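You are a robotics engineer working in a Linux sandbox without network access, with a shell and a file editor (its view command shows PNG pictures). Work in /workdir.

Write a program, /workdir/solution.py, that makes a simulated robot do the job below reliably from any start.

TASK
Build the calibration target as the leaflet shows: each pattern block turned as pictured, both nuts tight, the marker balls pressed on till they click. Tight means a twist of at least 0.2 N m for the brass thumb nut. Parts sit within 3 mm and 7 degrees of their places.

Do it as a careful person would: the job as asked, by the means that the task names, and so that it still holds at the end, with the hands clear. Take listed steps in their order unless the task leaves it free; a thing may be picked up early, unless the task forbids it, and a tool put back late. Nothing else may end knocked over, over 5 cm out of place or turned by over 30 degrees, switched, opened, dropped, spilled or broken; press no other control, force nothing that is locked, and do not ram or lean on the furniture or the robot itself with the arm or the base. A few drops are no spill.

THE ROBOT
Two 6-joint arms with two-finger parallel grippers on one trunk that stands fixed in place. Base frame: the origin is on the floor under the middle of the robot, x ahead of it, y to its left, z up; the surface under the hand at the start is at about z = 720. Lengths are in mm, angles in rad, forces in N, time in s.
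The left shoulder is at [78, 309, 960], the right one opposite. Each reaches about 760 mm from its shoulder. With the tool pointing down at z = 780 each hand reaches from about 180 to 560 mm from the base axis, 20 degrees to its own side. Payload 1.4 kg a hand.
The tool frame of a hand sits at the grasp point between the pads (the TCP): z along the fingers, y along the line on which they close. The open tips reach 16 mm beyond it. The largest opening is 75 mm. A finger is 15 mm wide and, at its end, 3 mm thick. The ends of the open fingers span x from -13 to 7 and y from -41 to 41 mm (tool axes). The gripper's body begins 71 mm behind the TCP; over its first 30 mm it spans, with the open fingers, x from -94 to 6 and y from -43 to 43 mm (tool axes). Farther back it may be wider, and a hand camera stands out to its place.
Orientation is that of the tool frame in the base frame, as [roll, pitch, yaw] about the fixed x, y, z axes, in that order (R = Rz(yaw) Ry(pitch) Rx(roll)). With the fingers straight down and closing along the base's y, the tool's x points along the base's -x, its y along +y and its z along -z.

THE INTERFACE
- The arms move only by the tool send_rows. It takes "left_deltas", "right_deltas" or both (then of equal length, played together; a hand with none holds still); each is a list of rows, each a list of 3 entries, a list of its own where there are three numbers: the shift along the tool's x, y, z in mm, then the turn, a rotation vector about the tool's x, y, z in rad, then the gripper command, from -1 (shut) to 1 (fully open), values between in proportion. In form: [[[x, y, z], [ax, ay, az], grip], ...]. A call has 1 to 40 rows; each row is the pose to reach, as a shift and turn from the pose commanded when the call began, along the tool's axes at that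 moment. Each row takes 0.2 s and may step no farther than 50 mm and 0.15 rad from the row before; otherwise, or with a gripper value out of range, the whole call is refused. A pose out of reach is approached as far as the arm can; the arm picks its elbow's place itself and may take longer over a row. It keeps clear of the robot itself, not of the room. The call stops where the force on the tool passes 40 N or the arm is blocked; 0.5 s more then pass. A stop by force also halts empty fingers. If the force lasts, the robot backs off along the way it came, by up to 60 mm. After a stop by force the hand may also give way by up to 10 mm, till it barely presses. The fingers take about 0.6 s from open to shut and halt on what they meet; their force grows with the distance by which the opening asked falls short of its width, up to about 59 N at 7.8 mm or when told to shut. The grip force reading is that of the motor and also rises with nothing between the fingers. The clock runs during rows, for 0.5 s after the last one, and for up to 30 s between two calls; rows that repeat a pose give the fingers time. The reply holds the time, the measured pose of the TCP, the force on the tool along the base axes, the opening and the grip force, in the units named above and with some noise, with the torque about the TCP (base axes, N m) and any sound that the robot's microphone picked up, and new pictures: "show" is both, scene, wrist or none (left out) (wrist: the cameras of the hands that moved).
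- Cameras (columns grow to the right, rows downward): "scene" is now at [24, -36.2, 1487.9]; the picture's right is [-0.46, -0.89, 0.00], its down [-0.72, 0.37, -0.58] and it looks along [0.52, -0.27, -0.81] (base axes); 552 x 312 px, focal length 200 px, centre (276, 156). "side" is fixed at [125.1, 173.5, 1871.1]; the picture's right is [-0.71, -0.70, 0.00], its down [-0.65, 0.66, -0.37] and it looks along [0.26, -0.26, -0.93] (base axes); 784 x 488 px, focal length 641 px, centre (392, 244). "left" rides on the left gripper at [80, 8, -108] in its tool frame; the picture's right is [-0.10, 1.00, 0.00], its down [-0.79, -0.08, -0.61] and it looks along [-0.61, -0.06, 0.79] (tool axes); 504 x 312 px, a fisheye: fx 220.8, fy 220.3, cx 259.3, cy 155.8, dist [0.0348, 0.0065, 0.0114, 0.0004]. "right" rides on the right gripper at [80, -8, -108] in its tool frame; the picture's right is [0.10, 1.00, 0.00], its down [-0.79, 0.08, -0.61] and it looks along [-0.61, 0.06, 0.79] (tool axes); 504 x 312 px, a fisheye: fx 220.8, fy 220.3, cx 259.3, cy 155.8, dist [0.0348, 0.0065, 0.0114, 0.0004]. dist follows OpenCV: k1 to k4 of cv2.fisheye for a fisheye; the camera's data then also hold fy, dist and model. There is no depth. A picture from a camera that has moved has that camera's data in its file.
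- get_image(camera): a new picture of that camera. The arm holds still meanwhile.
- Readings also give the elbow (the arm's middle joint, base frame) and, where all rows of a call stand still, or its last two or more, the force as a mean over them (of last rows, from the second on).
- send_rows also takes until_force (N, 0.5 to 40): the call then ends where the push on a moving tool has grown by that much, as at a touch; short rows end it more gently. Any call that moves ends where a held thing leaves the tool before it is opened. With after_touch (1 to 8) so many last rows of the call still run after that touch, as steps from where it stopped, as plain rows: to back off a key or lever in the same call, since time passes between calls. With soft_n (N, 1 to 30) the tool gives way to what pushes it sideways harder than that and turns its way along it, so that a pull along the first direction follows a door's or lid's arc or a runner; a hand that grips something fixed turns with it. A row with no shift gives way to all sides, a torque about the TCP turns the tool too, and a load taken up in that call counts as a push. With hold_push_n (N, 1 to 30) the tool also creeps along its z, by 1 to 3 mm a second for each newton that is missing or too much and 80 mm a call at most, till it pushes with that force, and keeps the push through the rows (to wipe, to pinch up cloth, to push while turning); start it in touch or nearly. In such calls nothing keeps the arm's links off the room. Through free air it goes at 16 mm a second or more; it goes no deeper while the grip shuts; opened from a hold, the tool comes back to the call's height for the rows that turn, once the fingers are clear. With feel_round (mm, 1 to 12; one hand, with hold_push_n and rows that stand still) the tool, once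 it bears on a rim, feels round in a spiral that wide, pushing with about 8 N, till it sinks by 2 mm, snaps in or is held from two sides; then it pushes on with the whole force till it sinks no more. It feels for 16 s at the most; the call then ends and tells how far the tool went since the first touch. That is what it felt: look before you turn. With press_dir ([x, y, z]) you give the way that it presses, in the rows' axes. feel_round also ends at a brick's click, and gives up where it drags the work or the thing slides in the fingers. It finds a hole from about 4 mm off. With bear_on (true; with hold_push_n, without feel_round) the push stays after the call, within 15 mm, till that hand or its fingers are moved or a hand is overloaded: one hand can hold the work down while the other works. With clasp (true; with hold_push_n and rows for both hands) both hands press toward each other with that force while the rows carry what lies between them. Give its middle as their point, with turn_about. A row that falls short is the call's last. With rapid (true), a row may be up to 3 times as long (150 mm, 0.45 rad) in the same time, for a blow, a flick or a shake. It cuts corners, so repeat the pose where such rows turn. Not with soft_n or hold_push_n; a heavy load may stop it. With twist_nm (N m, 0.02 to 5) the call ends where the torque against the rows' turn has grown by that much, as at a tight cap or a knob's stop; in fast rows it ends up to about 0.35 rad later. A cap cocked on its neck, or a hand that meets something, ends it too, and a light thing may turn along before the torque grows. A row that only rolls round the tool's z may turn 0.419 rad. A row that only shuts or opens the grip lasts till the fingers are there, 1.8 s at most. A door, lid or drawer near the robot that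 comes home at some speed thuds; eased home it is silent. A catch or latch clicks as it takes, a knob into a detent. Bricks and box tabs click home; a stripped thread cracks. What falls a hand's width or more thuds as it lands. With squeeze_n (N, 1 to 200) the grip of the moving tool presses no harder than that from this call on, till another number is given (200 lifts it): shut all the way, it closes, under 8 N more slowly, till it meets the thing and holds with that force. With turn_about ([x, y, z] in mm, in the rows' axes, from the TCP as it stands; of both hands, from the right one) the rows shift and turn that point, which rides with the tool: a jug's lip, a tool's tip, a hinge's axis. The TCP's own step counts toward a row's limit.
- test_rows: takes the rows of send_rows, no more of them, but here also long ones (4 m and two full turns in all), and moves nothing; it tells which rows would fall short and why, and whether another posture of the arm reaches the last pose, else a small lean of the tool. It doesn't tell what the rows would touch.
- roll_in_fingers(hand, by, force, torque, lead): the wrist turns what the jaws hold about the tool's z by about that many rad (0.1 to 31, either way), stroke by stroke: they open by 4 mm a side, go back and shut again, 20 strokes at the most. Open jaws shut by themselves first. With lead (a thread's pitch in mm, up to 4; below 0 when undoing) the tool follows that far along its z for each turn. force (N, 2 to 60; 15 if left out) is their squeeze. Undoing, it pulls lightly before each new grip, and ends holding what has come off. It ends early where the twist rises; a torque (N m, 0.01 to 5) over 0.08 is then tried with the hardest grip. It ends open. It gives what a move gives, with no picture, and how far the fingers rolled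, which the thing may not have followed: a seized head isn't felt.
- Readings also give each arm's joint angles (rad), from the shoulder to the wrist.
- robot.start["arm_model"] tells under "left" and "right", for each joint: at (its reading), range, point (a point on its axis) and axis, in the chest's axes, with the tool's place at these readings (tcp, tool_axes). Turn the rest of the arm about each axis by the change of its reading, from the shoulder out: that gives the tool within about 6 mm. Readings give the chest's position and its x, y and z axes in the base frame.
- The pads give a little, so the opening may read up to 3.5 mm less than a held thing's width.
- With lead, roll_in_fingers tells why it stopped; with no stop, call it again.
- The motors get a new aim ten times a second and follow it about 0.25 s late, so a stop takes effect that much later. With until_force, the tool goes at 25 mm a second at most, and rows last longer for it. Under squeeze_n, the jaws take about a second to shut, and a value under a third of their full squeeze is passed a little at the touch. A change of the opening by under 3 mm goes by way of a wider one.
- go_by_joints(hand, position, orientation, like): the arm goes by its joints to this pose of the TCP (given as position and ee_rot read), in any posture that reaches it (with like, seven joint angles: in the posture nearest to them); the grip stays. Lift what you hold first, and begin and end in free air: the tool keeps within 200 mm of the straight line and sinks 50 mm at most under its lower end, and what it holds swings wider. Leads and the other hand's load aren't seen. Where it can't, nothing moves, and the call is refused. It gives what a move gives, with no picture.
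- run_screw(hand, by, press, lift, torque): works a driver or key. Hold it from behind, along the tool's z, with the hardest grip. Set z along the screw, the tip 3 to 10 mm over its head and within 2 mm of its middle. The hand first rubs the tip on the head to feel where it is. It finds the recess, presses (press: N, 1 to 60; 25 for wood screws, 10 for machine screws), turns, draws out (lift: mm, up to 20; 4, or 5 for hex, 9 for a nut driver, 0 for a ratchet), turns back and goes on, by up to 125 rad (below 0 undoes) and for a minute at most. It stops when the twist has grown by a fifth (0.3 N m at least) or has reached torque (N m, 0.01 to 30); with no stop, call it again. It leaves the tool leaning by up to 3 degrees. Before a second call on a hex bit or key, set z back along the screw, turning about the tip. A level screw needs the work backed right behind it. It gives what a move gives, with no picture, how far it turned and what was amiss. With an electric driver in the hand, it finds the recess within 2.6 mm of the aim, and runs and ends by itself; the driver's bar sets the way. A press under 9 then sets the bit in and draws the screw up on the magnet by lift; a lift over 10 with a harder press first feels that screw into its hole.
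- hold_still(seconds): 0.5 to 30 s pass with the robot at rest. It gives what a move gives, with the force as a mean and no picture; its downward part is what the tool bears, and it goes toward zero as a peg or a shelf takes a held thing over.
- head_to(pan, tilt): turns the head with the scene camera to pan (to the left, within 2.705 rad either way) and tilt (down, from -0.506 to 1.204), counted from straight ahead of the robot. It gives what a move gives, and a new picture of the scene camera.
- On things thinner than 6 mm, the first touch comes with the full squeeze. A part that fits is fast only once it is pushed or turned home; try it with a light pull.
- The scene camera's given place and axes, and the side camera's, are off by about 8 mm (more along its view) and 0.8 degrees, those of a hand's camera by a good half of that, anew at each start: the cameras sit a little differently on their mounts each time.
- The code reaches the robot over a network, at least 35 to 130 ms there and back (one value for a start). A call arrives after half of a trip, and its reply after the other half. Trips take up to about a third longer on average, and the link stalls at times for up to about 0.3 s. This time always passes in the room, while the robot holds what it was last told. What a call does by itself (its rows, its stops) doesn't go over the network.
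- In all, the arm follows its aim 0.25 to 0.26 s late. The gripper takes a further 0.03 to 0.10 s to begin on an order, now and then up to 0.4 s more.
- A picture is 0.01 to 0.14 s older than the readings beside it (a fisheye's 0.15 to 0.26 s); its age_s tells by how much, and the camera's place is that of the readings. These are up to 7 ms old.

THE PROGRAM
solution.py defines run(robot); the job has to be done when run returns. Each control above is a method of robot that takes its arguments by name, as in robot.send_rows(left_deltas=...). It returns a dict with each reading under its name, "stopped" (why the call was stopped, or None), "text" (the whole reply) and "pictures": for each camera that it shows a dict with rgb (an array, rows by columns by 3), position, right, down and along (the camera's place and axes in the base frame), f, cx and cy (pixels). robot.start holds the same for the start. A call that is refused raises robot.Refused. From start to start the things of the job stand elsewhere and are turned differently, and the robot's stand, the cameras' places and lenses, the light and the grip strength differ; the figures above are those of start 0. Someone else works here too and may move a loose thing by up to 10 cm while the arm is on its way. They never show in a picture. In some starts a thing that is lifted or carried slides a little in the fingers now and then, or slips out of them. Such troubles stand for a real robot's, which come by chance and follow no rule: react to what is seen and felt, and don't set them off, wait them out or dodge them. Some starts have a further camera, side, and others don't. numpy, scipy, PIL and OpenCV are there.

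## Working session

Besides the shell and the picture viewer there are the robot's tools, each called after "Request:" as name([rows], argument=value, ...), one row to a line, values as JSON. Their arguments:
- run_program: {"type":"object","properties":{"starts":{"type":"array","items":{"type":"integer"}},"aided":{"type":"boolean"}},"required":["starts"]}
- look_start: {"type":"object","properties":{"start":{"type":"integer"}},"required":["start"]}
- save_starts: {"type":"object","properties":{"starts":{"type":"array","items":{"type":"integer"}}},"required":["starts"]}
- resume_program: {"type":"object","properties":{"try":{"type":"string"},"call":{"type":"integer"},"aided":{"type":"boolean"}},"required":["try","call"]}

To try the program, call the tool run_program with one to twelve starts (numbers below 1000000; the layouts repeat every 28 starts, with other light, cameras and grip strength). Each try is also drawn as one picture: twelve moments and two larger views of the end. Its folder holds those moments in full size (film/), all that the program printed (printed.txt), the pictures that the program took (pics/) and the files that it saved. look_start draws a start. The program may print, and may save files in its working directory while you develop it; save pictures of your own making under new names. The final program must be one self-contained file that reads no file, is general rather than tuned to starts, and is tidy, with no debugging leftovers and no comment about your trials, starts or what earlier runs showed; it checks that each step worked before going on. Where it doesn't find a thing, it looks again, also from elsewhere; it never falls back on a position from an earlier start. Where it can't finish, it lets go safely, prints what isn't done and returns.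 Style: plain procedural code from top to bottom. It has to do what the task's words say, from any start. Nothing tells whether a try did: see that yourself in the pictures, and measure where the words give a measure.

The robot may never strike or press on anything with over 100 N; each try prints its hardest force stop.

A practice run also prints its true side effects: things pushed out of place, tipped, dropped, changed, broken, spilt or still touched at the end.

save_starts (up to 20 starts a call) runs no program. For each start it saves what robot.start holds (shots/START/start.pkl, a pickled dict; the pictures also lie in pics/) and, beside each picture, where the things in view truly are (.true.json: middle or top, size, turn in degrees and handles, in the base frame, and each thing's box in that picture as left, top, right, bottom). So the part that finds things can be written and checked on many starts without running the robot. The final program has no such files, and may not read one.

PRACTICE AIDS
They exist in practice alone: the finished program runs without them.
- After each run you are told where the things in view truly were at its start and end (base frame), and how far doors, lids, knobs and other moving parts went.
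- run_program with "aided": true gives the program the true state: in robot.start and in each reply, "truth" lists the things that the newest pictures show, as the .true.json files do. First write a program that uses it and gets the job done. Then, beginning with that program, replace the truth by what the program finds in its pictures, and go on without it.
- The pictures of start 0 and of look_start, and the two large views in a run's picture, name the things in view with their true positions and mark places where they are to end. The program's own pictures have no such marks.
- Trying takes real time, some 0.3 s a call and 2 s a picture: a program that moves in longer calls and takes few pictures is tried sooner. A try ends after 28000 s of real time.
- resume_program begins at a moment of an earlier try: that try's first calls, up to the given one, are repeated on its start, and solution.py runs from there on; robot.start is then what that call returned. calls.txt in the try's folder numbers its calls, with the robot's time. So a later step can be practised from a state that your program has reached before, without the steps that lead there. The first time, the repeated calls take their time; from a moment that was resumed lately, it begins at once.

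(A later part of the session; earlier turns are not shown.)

```bash
cd /workdir; cat src/a_geo.py src/b_shapes.py src/c_kit.py
```

```text
"""Builds the calibration target with two soft arms, guided by the cameras on their hands.

Lengths are in mm and angles in rad. A pose is a 4 x 4 matrix in the base frame; a thing's
frame lies in the middle of its underside.
"""
from functools import cache
from itertools import combinations, islice, product
from types import SimpleNamespace as Record

import cv2
import numpy as np
from scipy.linalg import block_diag
from scipy.optimize import linear_sum_assignment
from scipy.spatial import ConvexHull
from scipy.spatial.transform import Rotation

TABLE = 720.0
SIDE = {"left": 1.0, "right": -1.0}
X, Y, Z = np.eye(3)
job = Record()


class Setback(Exception):
    """A step didn't work and has to be begun again."""


def must(worked, what):
    if not worked:
        raise Setback(what)


# ---------------------------------------------------------------- poses

def rx(a):
    c, s = np.cos(a), np.sin(a)
    return np.array([[1, 0, 0], [0, c, -s], [0, s, c]])


def ry(a):
    c, s = np.cos(a), np.sin(a)
    return np.array([[c, 0, s], [0, 1, 0], [-s, 0, c]])


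def rz(a):
    c, s = np.cos(a), np.sin(a)
    return np.array([[c, -s, 0], [s, c, 0], [0, 0, 1]])


def pose(R, p=(0, 0, 0)):
    T = np.eye(4)
    T[:3, :3] = R
    T[:3, 3] = p
    return T


def shift(p):
    return pose(np.eye(3), p)


def on_table(x, y, yaw):
    return pose(rz(yaw), [x, y, TABLE])


def inv(T):
    return pose(T[:3, :3].T, -T[:3, :3].T @ T[:3, 3])


def apply(T, P):
    return np.asarray(P, float) @ T[:3, :3].T + T[:3, 3]


def twist(v):
    return pose(cv2.Rodrigues(np.array(v[3:], float))[0], v[:3])


def untwist(T):
    return np.r_[T[:3, 3], Rotation.from_matrix(T[:3, :3]).as_rotvec()]


def yaw_of(T):
    return np.arctan2(T[1, 0] - T[0, 1], T[0, 0] + T[1, 1])


def settled(T):
    return on_table(*T[:2, 3], yaw_of(T))


def lean_of(T):
    return np.arccos(np.clip(T[2, 2], -1, 1))


def wrap(a):
    return (a + np.pi) % (2 * np.pi) - np.pi


def norm(v):
    return np.linalg.norm(v, axis=-1)


def slopes(f, x, step=1e-4):
    """Jacobian of f at x."""
    base = f(x)
    return np.array([(f(x + step * e) - base) / step for e in np.eye(len(x))]).T


def spread_about(F, T, sizes):
    """The covariance, in the frame T, of independent shifts and turns along the axes of the frame F."""
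    G = slopes(lambda v: untwist(inv(T) @ F @ twist(v) @ inv(F) @ T), np.zeros(6)) * sizes
    return G @ G.T


# ---------------------------------------------------------------- the arms' geometry

UPPER_ARM, FOREARM, WRIST = 264.0, np.hypot(245.0, 60.0), 74.0
FOREARM_BEND = np.arctan2(60.0, 245.0)
WRIST_TO_TOOL = np.array([44.0, 0, 166.3])
JOINT_LOW = np.array([-2.55, -1.536, 0.24, -1.536, -1.536, -2.059])
JOINT_HIGH = np.array([2.55, 2.059, 3.054, 1.536, 1.536, 2.059])
DOWN = np.diag([-1.0, 1.0, -1.0])


def shoulder(hand):
    return np.array([60.0, 300 * SIDE[hand], 960.0])


def forward(hand, q):
    pitch, fore = q[1] + q[2] + q[3], q[1] + q[2] - FOREARM_BEND
    out = 20 + UPPER_ARM * np.sin(q[1]) + FOREARM * np.sin(fore) + WRIST * np.sin(pitch)
    up = UPPER_ARM * np.cos(q[1]) + FOREARM * np.cos(fore) + WRIST * np.cos(pitch)
    R = rz(q[0]) @ ry(pitch - np.pi) @ rx(q[4]) @ rz(q[5]) @ DOWN
    return pose(R, shoulder(hand) + rz(q[0]) @ [out, 0, up] + R @ WRIST_TO_TOOL)


def backward(hand, T):
    """Joint angles for a tool pose; out of reach, the elbow comes out straight."""
    R = T[:3, :3]
    w = T[:3, 3] - R @ WRIST_TO_TOOL - shoulder(hand)
    swing = np.arctan2(w[1], w[0])
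    M = rz(-swing) @ R @ DOWN
    lean = np.arctan2(M[0, 2], M[2, 2])
    out, up = np.hypot(w[0], w[1]) - 20 + WRIST * np.sin(lean), w[2] + WRIST * np.cos(lean)
    bend = np.arccos(np.clip((out ** 2 + up ** 2 - UPPER_ARM ** 2 - FOREARM ** 2) / (2 * UPPER_ARM * FOREARM), -1, 1))
    upper = np.arctan2(out, up) - np.arctan2(FOREARM * np.sin(bend), UPPER_ARM + FOREARM * np.cos(bend))
    elbow = bend + FOREARM_BEND
    return np.array([swing, upper, elbow, lean + np.pi - upper - elbow,
                     -np.arcsin(np.clip(M[1, 2], -1, 1)), np.arctan2(M[1, 0], M[1, 1])])


def room_to_move(q):
    """How far (rad) a posture is from the joints' ends and from a straight elbow."""
    return min((q - JOINT_LOW).min(), (JOINT_HIGH - q).min(), (q[2] - FOREARM_BEND) / 4)


def tool_pose(p, heading, tilt):
    """The tool at p, its fingers tilted from straight down toward the heading."""
    return pose(rz(heading) @ ry(-tilt) @ DOWN, p)


def heading_of(tool):
    return np.arctan2(-tool[0, 1], tool[1, 1])


def bearing(hand, p):
    return np.arctan2(p[1] - shoulder(hand)[1], p[0] - shoulder(hand)[0])


# ---------------------------------------------------------------- shapes

COLOURS = {
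    "table": (125, 128, 130), "plate": (125, 128, 130), "black": (28, 28, 30), "steel": (190, 190, 195),
    "white": (190, 192, 192), "green": (25, 110, 60), "orange": (185, 90, 30), "purple": (115, 70, 165),
    "yellow": (175, 145, 25), "brass": (140, 105, 30), "lime": (125, 165, 35), "wood": (150, 110, 65),
    "red": (140, 30, 30), "blue": (30, 65, 145), "pearl": (175, 177, 177),
}
NAMES = list(COLOURS)
PALETTE = np.array(list(COLOURS.values()), float)
DRUM = np.array([rz(k * np.pi / 6) @ [1, 0, z] for k in range(12) for z in (-1, 1)]) / 2


def shape(kind, colour, centre, corners, **more):
    return Record(kind=kind, colour=NAMES.index(colour), centre=np.array(centre, float), corners=corners,
                  half=corners.max(0), radius=norm(corners).max(), **more)


def solid(colour, corners):
    """The convex body with these corners."""
    corners = np.array(corners, float)
    centre = (corners.min(0) + corners.max(0)) / 2
    corners -= centre
    planes = np.unique(ConvexHull(corners).equations.round(7), axis=0)
    touch = (np.abs(corners @ planes[:, :3].T + planes[:, 3]) < 1e-3).astype(int)
    lines = corners[np.argwhere(np.triu(touch @ touch.T >= 2, 1))]
    if np.ptp(corners[:, 2]) < 1:
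        lines = lines[lines[:, :, 2].min(1) > 0]
    return shape("solid", colour, centre, corners, planes=planes, lines=lines)


def box(colour, x, y, low, high, length, width):
    return solid(colour, list(product((x - length / 2, x + length / 2), (y - width / 2, y + width / 2), (low, high))))


def tube(colour, x, y, low, high, outer, inner=0.0):
    return shape("tube", colour, (x, y, (low + high) / 2), DRUM * [outer, outer, high - low], bore=inner / 2)


def sphere(colour, x, y, z, diameter):
    return shape("sphere", colour, (x, y, z), DRUM * diameter)


def corners_of(shapes):
    return np.concatenate([part.centre + part.corners for part in shapes])


def moved_shapes(shapes, by):
    return [Record(**{**vars(part), "centre": part.centre + by}) for part in shapes]


def hit(part, eye, d):
    """Distance along each ray to a shape; inf for a miss."""
    o, h = eye - part.centre, part.half
    if part.kind == "sphere":
        b = d @ o
        q = b * b - o @ o + h[0] ** 2
        return np.where((q > 0) & (b < 0), -b - np.sqrt(np.abs(q)), np.inf)
    if part.kind == "solid":
        rate = d @ part.planes[:, :3].T + 1e-12
        t = -(part.planes[:, :3] @ o + part.planes[:, 3]) / rate
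        near, far = np.where(rate < 0, t, -np.inf).max(1), np.where(rate > 0, t, np.inf).min(1)
        return np.where((near < far) & (near > 0), near, np.inf)
    flat, rise = d[:, 0] ** 2 + d[:, 1] ** 2 + 1e-12, d[:, 2] + 1e-12
    middle = -(d[:, :2] @ o[:2]) / flat
    q = middle ** 2 - (o[:2] @ o[:2] - h[0] ** 2) / flat
    near = np.maximum(middle - np.sqrt(np.abs(q)), -o[2] / rise - h[2] / np.abs(rise))
    far = np.minimum(middle + np.sqrt(np.abs(q)), -o[2] / rise + h[2] / np.abs(rise))
    bore = np.sqrt(np.maximum(q - (h[0] ** 2 - part.bore ** 2) / flat, 0))
    near = np.where(np.abs(near - middle) < bore, middle + bore, near)
    return np.where((q > 0) & (near < far) & (near > 0), near, np.inf)


def cast(camera, bodies, d):
    """Distance, colour and body that each of a camera's rays meets first. Bodies are pairs of pose and shapes."""
    depth, colour, owner = np.full(len(d), np.inf), np.zeros(len(d), int), np.full(len(d), -1)
    for n, (T, shapes) in enumerate(bodies):
        local = inv(T) @ camera
        eye, ways = local[:3, 3], d @ local[:3, :3].T
        for part in shapes:
            to = part.centre - eye
            clear = to @ to - part.radius ** 2
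            near = np.flatnonzero(ways @ to > np.sqrt(clear)) if clear > 0 else np.arange(len(d))
            if len(near):
                t = hit(part, eye, ways[near])
                first = t < depth[near]
                depth[near[first]], colour[near[first]], owner[near[first]] = t[first], part.colour, n
    return depth, colour, owner


def shape_edges(part, eye, focal):
    """Points about two pixels apart along a shape's edges and outlines, with their tangents."""
    o, h = eye - part.centre, part.half
    step = 2.0 * norm(o) / focal
    lines, circles = [], []
    if part.kind == "solid":
        lines = part.lines
    elif part.kind == "tube":
        circles = [(Z * z, X, Y, r) for z in (-h[2], h[2]) for r in (h[0], part.bore) if r > 0]
        spread = np.arccos(min(1.0, h[0] / max(np.hypot(o[0], o[1]), 1e-6)))
        rims = [rz(np.arctan2(o[1], o[0]) + s * spread) @ X * h[0] for s in (-1, 1)]
        lines = [(p - Z * h[2], p + Z * h[2]) for p in rims]
    else:
        u = np.cross(o, [0.01, 0.02, 1.0])
        v = np.cross(o, u)
        share = h[0] ** 2 / (o @ o)
        circles = [(o * share, u / norm(u), v / norm(v), h[0] * np.sqrt(max(1 - share, 0)))]
    points, tangents = [], []
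    for a, b in lines:
        length = np.sqrt((b - a) @ (b - a))
        n = int(length / step)
        points.append((a + b) / 2 + (np.arange(n) - (n - 1) / 2)[:, None] * (b - a) * (step / length))
        tangents.append(np.ones((n, 1)) * (b - a) / length)
    for middle, u, v, r in circles:
        n = max(8, int(2 * np.pi * r / step))
        a = np.arange(n)[:, None] * (2 * np.pi / n)
        points.append(middle + r * (np.cos(a) * u + np.sin(a) * v))
        tangents.append(np.cos(a) * v - np.sin(a) * u)
    return part.centre + np.concatenate(points), np.concatenate(tangents)


# ---------------------------------------------------------------- the kit, as the leaflet shows it

DECK = 14.0
PATTERNS = {"green": "111100100", "white": "010010111", "orange": "111100111",
            "purple": "001111001", "yellow": "001011111"}
POCKETS = [(-58.0, 92.0 - 46 * k) for k in range(5)]
SOCKETS = [("blue", 44.0, 104.0), ("red", 66.0, 60.0), ("black", 46.0, 16.0),
           ("red", 42.0, -66.0), ("blue", 66.0, -106.0)]
RING = (62.0, -28.0)
STUDS = [(-8.0, 88.0), (-8.0, -88.0)]
STUD_TOP = 40.0
SHAFT = {"black": 105.0, "blue": 80.0, "red": 55.0}
PIN = 7.0
RACK_PITCH, RACK_ROW, RACK_TOP = 53.0, 32.0, 10.0

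# width: across the grip; grip: the height at which it is held; sides: ways to grip it, seen from above;
# alike: turns in which it looks the same; lever: how far out a wrong turn tells;
# rim: how far above its seat it enters; catch: from how far aside it does so;
# rest: how far above its seat it comes to rest by itself.
KINDS = {
    "bar": Record(width=22.0, grip=11.5, sides=2, alike=2, lever=88.0, rim=26.0, catch=1.8, rest=0.0),
    "nut": Record(width=24.5, grip=13.0, sides=24, alike=24, lever=0.0, rim=12.5, catch=1.0, rest=5.0),
    "block": Record(width=31.5, grip=21.0, sides=4, alike=1, lever=16.0, rim=8.0, catch=1.1, rest=0.0),
    "level": Record(width=25.5, grip=16.5, sides=24, alike=24, lever=0.0, rim=6.0, catch=1.1, rest=0.0),
    "post": Record(width=12.0, grip=43.0, sides=24, alike=24, lever=0.0, rim=21.0, catch=1.6, rest=0.0),
    "ball": Record(width=21.0, grip=18.0, sides=24, alike=24, lever=0.0, rim=7.0, catch=1.6, rest=0.0),
}


def leaflet_steps():
    """Every part's seat on the plate, in the leaflet's order. Posts go in toward the rack, balls from low to high."""
    rack = apply(inv(place_of(job.plate)), place_of(job.rack)[:3, 3])
    far_first = sorted(SOCKETS, key=lambda socket: -norm(rack[:2] - socket[1:]))
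    low_first = sorted(far_first, key=lambda socket: SHAFT[socket[0]])
    seats = [("bar", "white", STUDS[0][0], 0, 0)] + [("nut", "brass", x, y, 14) for x, y in STUDS]
    seats += [("block", colour, x, y, 0) for colour, (x, y) in zip(PATTERNS, POCKETS)] + [("level", "lime", *RING, 0)]
    seats += [("post", colour, x, y, 0) for colour, x, y in far_first]
    seats += [("ball", "pearl", x, y, SHAFT[colour]) for colour, x, y in low_first]
    return [Record(kind=kind, colour=colour, on=job.plate, local=shift([x, y, DECK + z]), part=None,
                   filled=False, done=False)
            for kind, colour, x, y, z in seats]


def plate_shapes():
    shapes = [box("plate", 0, 0, 0, DECK, 170, 250), tube("black", *RING, DECK, DECK + 6, 34, 27.3)]
    for (x, y), s in product(POCKETS, (-18, 18)):
        shapes += [box("black", x + s, y, DECK, DECK + 8, 3, 39), box("black", x, y + s, DECK, DECK + 8, 33, 3)]
    shapes += [tube("black", x, y, DECK, DECK + 21, 21, 12.8) for _, x, y in SOCKETS]
    return shapes + [tube("plate", x, y, DECK, STUD_TOP, 6) for x, y in STUDS]


def rack_shapes():
    holders = [tube("wood", RACK_ROW, k * RACK_PITCH, RACK_TOP, RACK_TOP + 17, 23) for k in range(-2, 3)]
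    return [box("wood", 0, 0, 0, RACK_TOP, 114, 260)] + holders


def part_shapes(kind, colour):
    if kind == "bar":
        stripes = [box("black", 0, 20 * k, 14, 14.2, 16, 10) for k in range(-3, 4)]
        holes = [tube("black", 0, y, 14, 14.02, 7.4) for _, y in STUDS]
        return [box(colour, 0, 0, 0, 14, 22, 204)] + stripes + holes
    if kind == "block":
        cells = [box("black", (1 - k // 3) * 7.8, (1 - k % 3) * 7.8, 24, 24.2, 7.81, 7.81)
                 for k in range(9) if PATTERNS[colour][k] == "1"]
        return [box(colour, 0, 0, 0, 24, 31.4, 31.4)] + cells
    if kind == "nut":
        return [tube(colour, 0, 0, 4.3, 14.5, 24.8, 6), tube(colour, 0, 0, 0, 4.3, 14, 6), tube("black", 0, 0, 14.5, 14.52, 6.6)]
    if kind == "level":
        return [tube(colour, 0, 0, 0, 16, 25.5)]
    if kind == "post":
        return [tube(colour, 0, 0, 0, SHAFT[colour], 11.4), tube("plate", 0, 0, SHAFT[colour], SHAFT[colour] + PIN, 4.5)]
    return [sphere(colour, 0, 0, 18, 22), tube("black", 0, 0, 0, 10.5, 15.5)]


def finger_shapes(side):
    """One finger, in the tool's axes from the middle of its pad."""
    tip = [(-7.2, 0, 14.7), (-7.2, 2.6, 14.7), (4.7, 0, 17.5), (6, 0, 16.7), (6, 2.6, 16.7)]
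    knuckle = [(6, 0, -10.6), (6, 7.5, -10.6), (-28.7, 0.8, -10.6), (-28.7, 7.5, -10.6)]
    root = [(6, 25.9, -55.5), (6, 2.5, -68), (6, 26, -68), (-77, 2.5, -68), (-77, 26, -68)]
    return [solid("black", np.array(corners) * [1, side, 1]) for corners in (tip + knuckle, knuckle + root)]


FINGERS = {side: finger_shapes(side) for side in (-1, 1)}
LEAFLET = [box("white", 250 + high / 4, 0, 0, high, 280, 420) for high in range(40, 321, 40)]
HAND = [box("black", -44, 0, -200, -71, 100, 86), box("black", 40, 0, -140, -112, 80, 24),
        box("black", 86, 0, -130, -99, 30, 40)]


def finger_bodies(T, gap):
    return [(T @ shift(Y * side * gap / 2), shapes) for side, shapes in FINGERS.items()]
```

```bash
cd /workdir; cat src/d_vis.py src/e_arm.py src/f_see.py
```

```text
# ---------------------------------------------------------------- fitting shapes to pictures

def project(view, P):
    """Pixels of points that are given in the camera's frame."""
    x, y, z = P[..., 0], P[..., 1], P[..., 2]
    if view.dist is None:
        s = 1 / np.maximum(z, 1e-3)
    else:
        r = np.maximum(np.hypot(x, y), 1e-9)
        a = np.minimum(np.arctan2(r, z), 1.5)
        k, b = view.dist, a * a
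        s = a * (1 + b * (k[0] + b * (k[1] + b * (k[2] + b * k[3])))) / r
    return view.centre + view.focal * np.stack([x * s, y * s], -1)


def rays(view, uv):
    """Unit rays through pixels, in the camera's frame."""
    flat = (np.asarray(uv, float) - view.centre) / view.focal
    r = np.maximum(norm(flat), 1e-9)
    if view.dist is None:
        a = np.arctan(r)
    else:
        g = np.linspace(0, 1.5, 600)
        a = np.interp(r, g * np.polyval(np.r_[view.dist[::-1], 1], g * g), g)
    return np.concatenate([flat * (np.sin(a) / r)[..., None], np.cos(a)[..., None]], -1)


def sample(image, uv):
    flat = uv.reshape(-1, 2).astype(np.float32)
    n = len(flat)
    flat = np.concatenate([flat, np.zeros((-n % 512 + 512, 2), np.float32)]).reshape(-1, 512, 2)
    out = cv2.remap(image, flat, None, cv2.INTER_LINEAR, borderMode=cv2.BORDER_REPLICATE)
    return out.reshape((-1,) + image.shape[2:])[:n].reshape(uv.shape[:-1] + image.shape[2:])


def make_view(picture):
    """A picture with its colours balanced on the grey table, and the mask of its usable pixels."""
    axes = Rotation.from_matrix(np.array([picture["right"], picture["down"], picture["along"]]).T)
    view = Record(pose=pose(axes.as_matrix(), picture["position"]), dist=picture.get("dist"), fingers=[], unhidden=None,
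                  centre=np.array([picture["cx"], picture["cy"]]) - 0.5,
                  focal=np.array([picture["f"], picture.get("fy", picture["f"])]))
    rgb = np.asarray(picture["rgb"], np.float32)
    rows, columns = np.indices(rgb.shape[:2])
    free = (rows > 2) & (rows < rgb.shape[0] - 3) & (columns > 2) & (columns < rgb.shape[1] - 3)
    if view.dist is not None:
        across, down = (columns - view.centre[0]) / view.focal[0], (rows - view.centre[1]) / view.focal[1]
        free &= (np.hypot(across, down) < 1.18) & ((down < 0.21) | (np.abs(across) > 0.78))
    view.free = free.astype(np.float32)
    spots = np.array(list(product(range(280, 660, 10), range(-450, 460, 10), [TABLE])))
    uv = project(view, apply(inv(view.pose), spots))
    greys = sample(rgb, uv[sample(view.free, uv) > 0.99])
    greys = greys if len(greys) > 50 else rgb[free]
    greys = greys[greys.sum(1) > 0.55 * np.percentile(greys.sum(1), 75)]
    view.image = cv2.GaussianBlur(rgb * (PALETTE[0] / np.median(greys, 0)).astype(np.float32), (0, 0), 0.6)
    return view


def fingers_in(view):
    return [(view.pose @ T, shapes) for T, shapes in view.fingers]


def visible_edges(view, T, shapes, others):
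    """The edge points of a body that show in a view: places, image normals and the colours on both sides."""
    local = inv(view.pose) @ T
    eye = inv(local)[:3, 3]
    P, tangent = (np.concatenate(a) for a in zip(*[shape_edges(part, eye, view.focal[0]) for part in shapes]))
    uv = project(view, apply(local, P))
    keep = sample(view.free, uv) > 0.99
    P, tangent, uv = P[keep], tangent[keep], uv[keep]
    along = project(view, apply(local, P + 0.05 * tangent)) - uv
    normal = along[:, ::-1] * [1, -1] / np.maximum(norm(along), 1e-9)[:, None]
    probes = rays(view, (uv + np.array([-1.6, -0.15, 0.15, 1.6])[:, None, None] * normal).reshape(-1, 2))
    depth, colour, owner = (a.reshape(4, -1) for a in cast(view.pose, [(T, shapes)] + others + fingers_in(view), probes))
    keep = (colour[0] == colour[1]) & (colour[2] == colour[3]) & (colour[1] != colour[2]) \
        & (colour[1:3].max(0, initial=0) > 1) & (depth[1:3].min(0, initial=np.inf) > norm(P - eye) - 3)
    return Record(P=P[keep], normal=normal[keep], behind=colour[1, keep], ahead=colour[2, keep],
                  outward=1.0 * (owner[1, keep] == 0) - (owner[2, keep] == 0))


def find_edges(view, uv, edges, reach):
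    """Offset along each normal to the best matching colour step, and how far that step can be trusted."""
    t = np.arange(-reach - 1.0, reach + 1.01, 0.5)
    profile = sample(view.image, uv[:, None] + t[:, None] * edges.normal[:, None])
    change = PALETTE[edges.ahead] - PALETTE[edges.behind]
    axis = change - 0.75 * change.mean(1, keepdims=True)
    level = np.einsum("ntc,nc->nt", profile, axis / np.sum(axis * change, 1, keepdims=True))
    slope = level[:, 4:] - level[:, :-4] + level[:, 3:-1] - level[:, 1:-3]
    t = t[2:-2]
    peak = (slope[:, 1:-1] >= slope[:, :-2]) & (slope[:, 1:-1] > slope[:, 2:])
    score = np.where(peak, slope[:, 1:-1], 0) * (1 - 0.5 * (t[1:-1] / reach) ** 2)
    k, n = score.argmax(1) + 1, np.arange(len(uv))
    a, b, c = slope[n, k - 1], slope[n, k], slope[n, k + 1]
    offset = t[k] + 0.25 * np.clip((a - c) / np.minimum(a - 2 * b + c, -1e-9), -1, 1)
    return offset, np.where(score.max(1) > 0, np.clip((b - 0.08) / 0.3, 0, 1), 0)


def measure_edges(view, T, shapes, others, reach):
    """For each edge point: its motion in the picture per twist of the body, its offset there, the trust in that,
    and how much it tells; pale things hardly stand out from the grey table."""
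    edges = visible_edges(view, T, shapes, others)
    if not len(edges.P):
        return np.zeros((0, 7)), np.zeros(0), np.zeros(0), np.zeros(0)
    local = inv(view.pose) @ T
    Q = apply(local, edges.P)
    uv = project(view, Q)
    g = np.stack([np.sum((project(view, Q + 0.01 * local[:3, k]) - uv) * edges.normal, 1) for k in range(3)], 1) / 0.01
    telling = np.where((PALETTE[edges.ahead].min(1) > 100) & (PALETTE[edges.behind].min(1) > 100), 0.4, 1.0)
    return (np.c_[g, np.cross(edges.P, g), edges.outward], *find_edges(view, uv, edges, reach), telling)


def fit_body(views, prior, shapes, others, spread, reaches=(8, 5, 3, 2, 2), start=None):
    """Fits a body's pose to the edges in the views; spread is the prior pose's covariance, in the body's frame."""
    T, stiff = prior if start is None else start, block_diag(np.linalg.inv(spread), 1 / 0.4 ** 2)
    for reach in reaches:
        measures = [measure_edges(view, T, shapes, others, reach) for view in views]
        J, offset, trust, telling = (np.concatenate(a) for a in zip(*measures))
        if len(J) < 6:
            return Record(pose=T, info=np.zeros((6, 6)), share=0.0, count=0, sought=0)
        back, step = np.r_[untwist(inv(T) @ prior), 0], np.zeros(7)
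        for scale in (reach, reach / 2, reach / 3, reach / 4):
            weight = trust / (1 + ((offset - J @ step) / scale) ** 2) ** 2 / (0.3 * reach) ** 2
            info = J.T @ (J * weight[:, None])
            step = np.linalg.solve(info + stiff, J.T @ (weight * offset) + stiff @ back)
        T = T @ twist(step[:6])
    good = (trust > 0.2) & (np.abs(offset - J @ step) < 0.8)
    return Record(pose=T, info=info[:6, :6], share=np.average(good, weights=telling), count=good.sum(), sought=len(J))


def likely_starts(view, T, shapes, others, span, count):
    """Poses, up to span pixels from T in the picture, at which the body's edges match best."""
    edges = visible_edges(view, T, shapes, others)
    if len(edges.P) < 6:
        return [T]
    some = slice(None, None, len(edges.P) // 300 + 1)
    change = (PALETTE[edges.ahead] - PALETTE[edges.behind])[some]
    axis = change - 0.75 * change.mean(1, keepdims=True)
    axis /= np.sum(axis * change, 1, keepdims=True)
    soft = cv2.GaussianBlur(view.image, (0, 0), 1.3)
    Q, normal = apply(inv(view.pose) @ T, edges.P[some]), edges.normal[some]
    across = np.cross(Y, Q.mean(0))
    down = np.cross(Q.mean(0), across)
    steps = np.arange(-(span // 3), span // 3 + 1) * 3 / view.focal[0]
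    turns = Rotation.from_rotvec([a * across / norm(across) + b * down / norm(down)
                                  for a, b in product(steps, steps)]).as_matrix()
    uv = project(view, Q @ turns.transpose(0, 2, 1))
    rise = np.sum((sample(soft, uv + 2 * normal) - sample(soft, uv - 2 * normal)) * axis, -1)
    score = np.clip(rise, -0.5, 0.5).mean(1).reshape(len(steps), -1).astype(np.float32)
    peaks = np.flatnonzero(score >= cv2.dilate(score, np.ones((3, 3))))
    best = peaks[np.argsort(-score.ravel()[peaks])[:count]]
    return [view.pose @ pose(turns[k]) @ inv(view.pose) @ T for k in best]


# ---------------------------------------------------------------- where the hands truly are

CAMERA_MOUNT = {"left": [80.2, 7.73, -107.3, -0.4965, -0.547, 1.6014],
                "right": [79.47, -8.01, -106.97, -0.5337, -0.4834, 1.4151]}
ARM_ERRORS = [0.015, 0.02, 0.03, 0.05, 0.05, 0.05, 0.02, 0.02, 0.03, 2, 2, 2, 0.01, 0.01, 0.01]
SLOT = {"left": slice(0, 15), "right": slice(15, 30), "plate": slice(30, 33), "rack": slice(33, 36)}
ARM_BOARD = box("black", 0, 0, 850, 895, 360, 850)
JOINT_PLAY = np.array([0.004, 0.001, 0.001, 0.002, 0.003, 0.003])
JOINT_LAG = np.array([0.004, 0.011, 0.006, 0.005, 0.0055, 0.005])
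JOINT_STIFFNESS = np.array([80e3, 80e3, 80e3, 10e3, 10e3, 10e3])


def true_pose(hand, q, errors):
    """The tool's pose at joint readings q, given the joints' offsets, their sag and the tool's own offset."""
    e = errors[SLOT[hand]]
    wrist = np.sin(q[1] + q[2] + q[3])
    elbow = np.sin(q[1] + q[2] - FOREARM_BEND) + 0.3 * wrist
    sag = np.r_[0, e[6:9] * [(elbow + 1.6 * np.sin(q[1])) / 2, elbow, wrist], 0, 0]
    return forward(hand, q + e[:6] + sag) @ twist(e[9:])


def joints_for(arm, T):
    """The joint readings at which the tool truly is at T."""
    goal = backward(arm.name, T)
    q = goal.copy()
    if room_to_move(goal) > 0:
        for _ in range(2):
            q += goal - backward(arm.name, true_pose(arm.name, q, job.errors))
    return q


def place_of(thing):
    return thing.local if thing.on is None else place_of(thing.on) @ thing.local


def put(thing, T, on=None):
    """Notes that a thing is at T and moves with what it is on."""
    thing.on, thing.local = on, T if on is None else inv(place_of(on)) @ T


def take_readings(reply):
    job.reply = reply
    for arm in job.arms.values():
        R = Rotation.from_euler("xyz", reply[arm.name + "_ee_rot"]).as_matrix()
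        arm.joints = backward(arm.name, pose(R, reply[arm.name + "_position"]))
        arm.local = true_pose(arm.name, arm.joints, job.errors)
        arm.gap = reply[arm.name + "_finger_gap"]


def listen(reply):
    job.sounds += str(reply.get("heard") or "")
    return reply


def set_up(robot):
    job.robot, job.things, job.keep_off = robot, [], [(np.eye(4), [ARM_BOARD])]
    job.seats, job.astray, job.sounds, job.pulls = [], [], "", 0
    job.errors, job.doubt = np.zeros(36), np.diag(np.r_[ARM_ERRORS, ARM_ERRORS, np.zeros(6)] ** 2)
    job.arms = {hand: Record(name=hand, on=None, mount=twist(CAMERA_MOUNT[hand]), opening=75.0,
                             load=None, parked=False, in_step=True, lead=np.zeros(6)) for hand in SIDE}
    take_readings(robot.start)
    for arm in job.arms.values():
        arm.command = forward(arm.name, arm.joints)


# ---------------------------------------------------------------- moving

def between(A, B, share):
    turn = untwist(inv(A) @ B)
    return A @ twist(turn * share)


def relax(arm):
    """After a call that ended early, makes the measured pose the commanded one."""
    reply, arm.command = job.reply, forward(arm.name, arm.joints)
    try:
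        take_readings(job.robot.go_by_joints(hand=arm.name, position=list(reply[arm.name + "_position"]),
                                             orientation=list(reply[arm.name + "_ee_rot"]),
                                             like=list(reply[arm.name + "_joint angles"])))
        arm.in_step = True
    except job.robot.Refused:
        arm.in_step = False
    dbg('RELAX', arm.in_step, show(inv(arm.command) @ forward(arm.name, arm.joints)))


def send(arm, commands, **options):
    """Plays commanded poses as rows of a fifth of a second; too long a step is split up."""
    poses, last = [], arm.command
    for T in commands:
        step = untwist(inv(last) @ T)
        n = int(max(norm(step[:3]) / 48, norm(step[3:]) / 0.14)) + 1
        poses += [between(last, T, (k + 1) / n) for k in range(n)]
        last = T
    for first in range(0, len(poses), 40):
        steps = [untwist(inv(arm.command) @ T) for T in poses[first:first + 40]]
        rows = [[v[:3].tolist(), v[3:].tolist(), arm.opening / 37.5 - 1] for v in steps]
        take_readings(listen(job.robot.send_rows(**{arm.name + "_deltas": rows}, **options)))
        arm.command = poses[first:first + 40][-1]
        if job.reply["stopped"] or "out of reach" in job.reply["text"]:
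            relax(arm)
            return False
    if not arm.in_step:
        relax(arm)
    return True


def follow(arm, postures, rest=3):
    """Runs through postures, leading each joint by the angle that its friction holds it back."""
    rows, anchor = [], arm.joints.copy()
    for q in postures:
        moved = np.abs(q - anchor) > 0.0007
        arm.lead = np.where(moved, np.sign(q - anchor), arm.lead)
        anchor = np.where(moved, q, anchor)
        rows.append(forward(arm.name, q + arm.lead * JOINT_LAG))
    return send(arm, rows + rows[-1:] * rest)


def line(arm, A, B, step):
    """Postures for a straight move, about a step apart."""
    way = untwist(inv(A) @ B)
    n = int(max(norm(way[:3]), 300 * norm(way[3:])) / step) + 1
    return [joints_for(arm, between(A, B, (k + 1) / n)) for k in range(n)]


def glide(arm, T, step=10.0, rest=3):
    must(follow(arm, line(arm, arm.local, T, step), rest), f"the {arm.name} hand was stopped")


def come_down(arm, T):
    """Lowers the tool to T while it rights itself a little, so that each joint always arrives from the same side."""
    lean = twist(np.r_[0, 0, 0, rz(bearing(arm.name, T[:3, 3])) @ X * 0.04])
    above = pose((lean @ T)[:3, :3], T[:3, 3] + Z * 20)
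    must(follow(arm, line(arm, arm.local, above, 6) + line(arm, above, T, 3.5)), f"the {arm.name} hand was stopped")


def sink(arm, depth):
    """A small move straight down that keeps the command's lead over the joints."""
    commands = [shift(-Z * down) @ arm.command for down in np.linspace(0, depth, int(depth / 2) + 2)[1:]]
    must(send(arm, commands + commands[-1:] * 3), f"the {arm.name} hand was stopped")


def ease(arm):
    """Stops pressing."""
    send(arm, [forward(arm.name, arm.joints)])


def set_fingers(arm, opening, **options):
    arm.opening = float(np.clip(opening, 0, 75))
    send(arm, [arm.command], **options)


# ---------------------------------------------------------------- looking

def look(arm):
    view = make_view(listen(job.robot.get_image(camera=arm.name))["pictures"][arm.name])
    view.arm, view.joints, view.gap = arm, arm.joints, arm.gap
    return locate(view)


def locate(view):
    """Gives a hand's view its pose, as the arm's errors are now estimated."""
    view.pose = true_pose(view.arm.name, view.joints, job.errors) @ view.arm.mount
    view.fingers = finger_bodies(inv(view.arm.mount), view.gap)
    return view


def bodies_but(*left_out):
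    return [(place_of(t), t.shapes) for t in job.things
            if t.local is not None and not any(t is other for other in left_out)]


def calibrate_mount(arm, views):
    """Finds the camera's place on the hand from the outlines of the open fingers."""
    shapes = [part for side in FINGERS for part in moved_shapes(FINGERS[side], Y * side * arm.gap / 2)]
    nominal = twist(CAMERA_MOUNT[arm.name])
    views = [Record(**{**vars(view), "pose": nominal, "fingers": []}) for view in views]
    fit = fit_body(views, np.eye(4), shapes, [], np.diag([4, 4, 4, 0.005, 0.005, 0.005]) ** 2, (18, 12, 8, 5, 3, 2, 2))
    arm.mount = inv(fit.pose) @ nominal


def sighting(view, thing, errors, play=0.0):
    """The plate's or rack's pose in a camera's frame, as the estimated errors have it."""
    camera = true_pose(view.arm.name, view.joints + play, errors) @ view.arm.mount
    return inv(camera) @ on_table(*errors[SLOT[thing.kind]])


def sighting_doubt(view, thing, seen):
    """A sighting's miss, its Jacobian by the estimated errors, and its covariance from the joints' play."""
    H = slopes(lambda e: untwist(inv(seen) @ sighting(view, thing, e)), job.errors)
    G = slopes(lambda play: untwist(inv(seen) @ sighting(view, thing, job.errors, play)), np.zeros(6)) * JOINT_PLAY
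    return untwist(inv(seen) @ sighting(view, thing, job.errors)), H, G @ G.T + np.diag([0.3] * 3 + [0.001] * 3) ** 2


def loosen(thing, distance, turn):
    """Allows for the plate or rack having moved."""
    slot = SLOT[thing.kind]
    job.doubt[slot, slot] += np.diag([distance, distance, turn]) ** 2


def learn_from(view, thing, fit):
    """Kalman update of the arm's errors and the landmark's place."""
    seen = inv(view.pose) @ fit.pose
    miss, H, noise = sighting_doubt(view, thing, seen)
    total = H @ job.doubt @ H.T + noise + 2 * np.linalg.inv(fit.info + 1e-6 * np.eye(6))
    gain = job.doubt @ H.T @ np.linalg.inv(total)
    job.errors = job.errors - gain @ miss
    job.doubt = job.doubt - gain @ total @ gain.T
    take_readings(job.reply)
    fit.pose = locate(view).pose @ seen


def best_fit(view, prior, shapes, others, spread):
    """Fits a body from as many first guesses as the prior's spread calls for."""
    span = np.sqrt(np.trace(spread[:3, :3])) / norm((prior - view.pose)[:3, 3]) * view.focal[0]
    starts = likely_starts(view, prior, shapes, others, int(min(span, 60)), 4) if span > 9 else []
    return max((fit_body([view], prior, shapes, others, spread, start=T) for T in [prior] + starts),
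               key=lambda fit: fit.count * fit.share)


def see_landmark(view, thing, learn=True, slack=0.0):
    """Fits the plate, or the rack with what stands in it, near where it is expected, give or take the slack.
    Tells whether it is there, or None if too little of it would show."""
    seen = sighting(view, thing, job.errors)
    _, H, noise = sighting_doubt(view, thing, seen)
    spread = 4 * (H @ job.doubt @ H.T + noise) + np.diag(slack * np.array([1, 1, 0.3, 0.001, 0.001, 0.005])) ** 2
    riders = [t for t in job.things if t.on is thing and thing.kind == "rack"]
    shapes = thing.shapes + [part for t in riders for part in moved_shapes(t.shapes, t.local[:3, 3])]
    fit = best_fit(view, locate(view).pose @ seen, shapes, bodies_but(thing, *riders), spread)
    dbg('   ', thing.kind, '%.2f/%d' % (fit.share, fit.count), show(fit.pose), slack or '')
    if fit.share < 0.7 or fit.count < 60:
        return False if fit.sought > 100 else None
    if learn:
        loosen(thing, slack, slack / 200)
        learn_from(view, thing, fit)
    put(thing, fit.pose)
    return True


def note_landmark(thing, T, distance, turn):
    job.errors[SLOT[thing.kind]] = [*T[:2, 3], yaw_of(T)]
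    loosen(thing, distance, turn)
    put(thing, on_table(*job.errors[SLOT[thing.kind]]))


def new_thing(kind, colour):
    shapes = {"plate": plate_shapes, "rack": rack_shapes}[kind]() if kind in SLOT else part_shapes(kind, colour)
    job.things.append(Record(kind=kind, colour=colour, shapes=shapes, footprint=cloud(shapes[:1], 12), on=None, local=None, last=None))
    return job.things[-1]


# How far a part may be from where it is expected: shifts along, then turns about two level axes and the vertical.
STANDING = np.array([6, 6, 2, 0.006, 0.006, 0.12])
SEATED = np.array([1, 1, 0.3, 0.002, 0.002, 0.02])
GRIPPED = np.array([1.5, 1, 1.5, 0.01, 0.01, 0.05])
RESTING = np.array([0.4, 0.4, 3, 0.03, 0.03, 0.02])
HELD = np.array([0.6, 1, 1, 0.02, 0.012, 0.02])
SLID = np.array([2, 1, 4, 0.02, 0.1, 0.03])


def see_part(view, thing, prior, sizes, about=None):
    about = shift(prior[:3, 3]) if about is None else about
    fit = best_fit(view, prior, thing.shapes, bodies_but(thing), spread_about(about, prior, sizes))
    dbg('   ', thing.kind, '%.2f/%d' % (fit.share, fit.count), show(inv(about) @ fit.pose @ inv(prior) @ about))
    fit.good, fit.gone = fit.share > 0.5 and fit.count > 12, fit.share < 0.3 and fit.sought > 20
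    return fit
```

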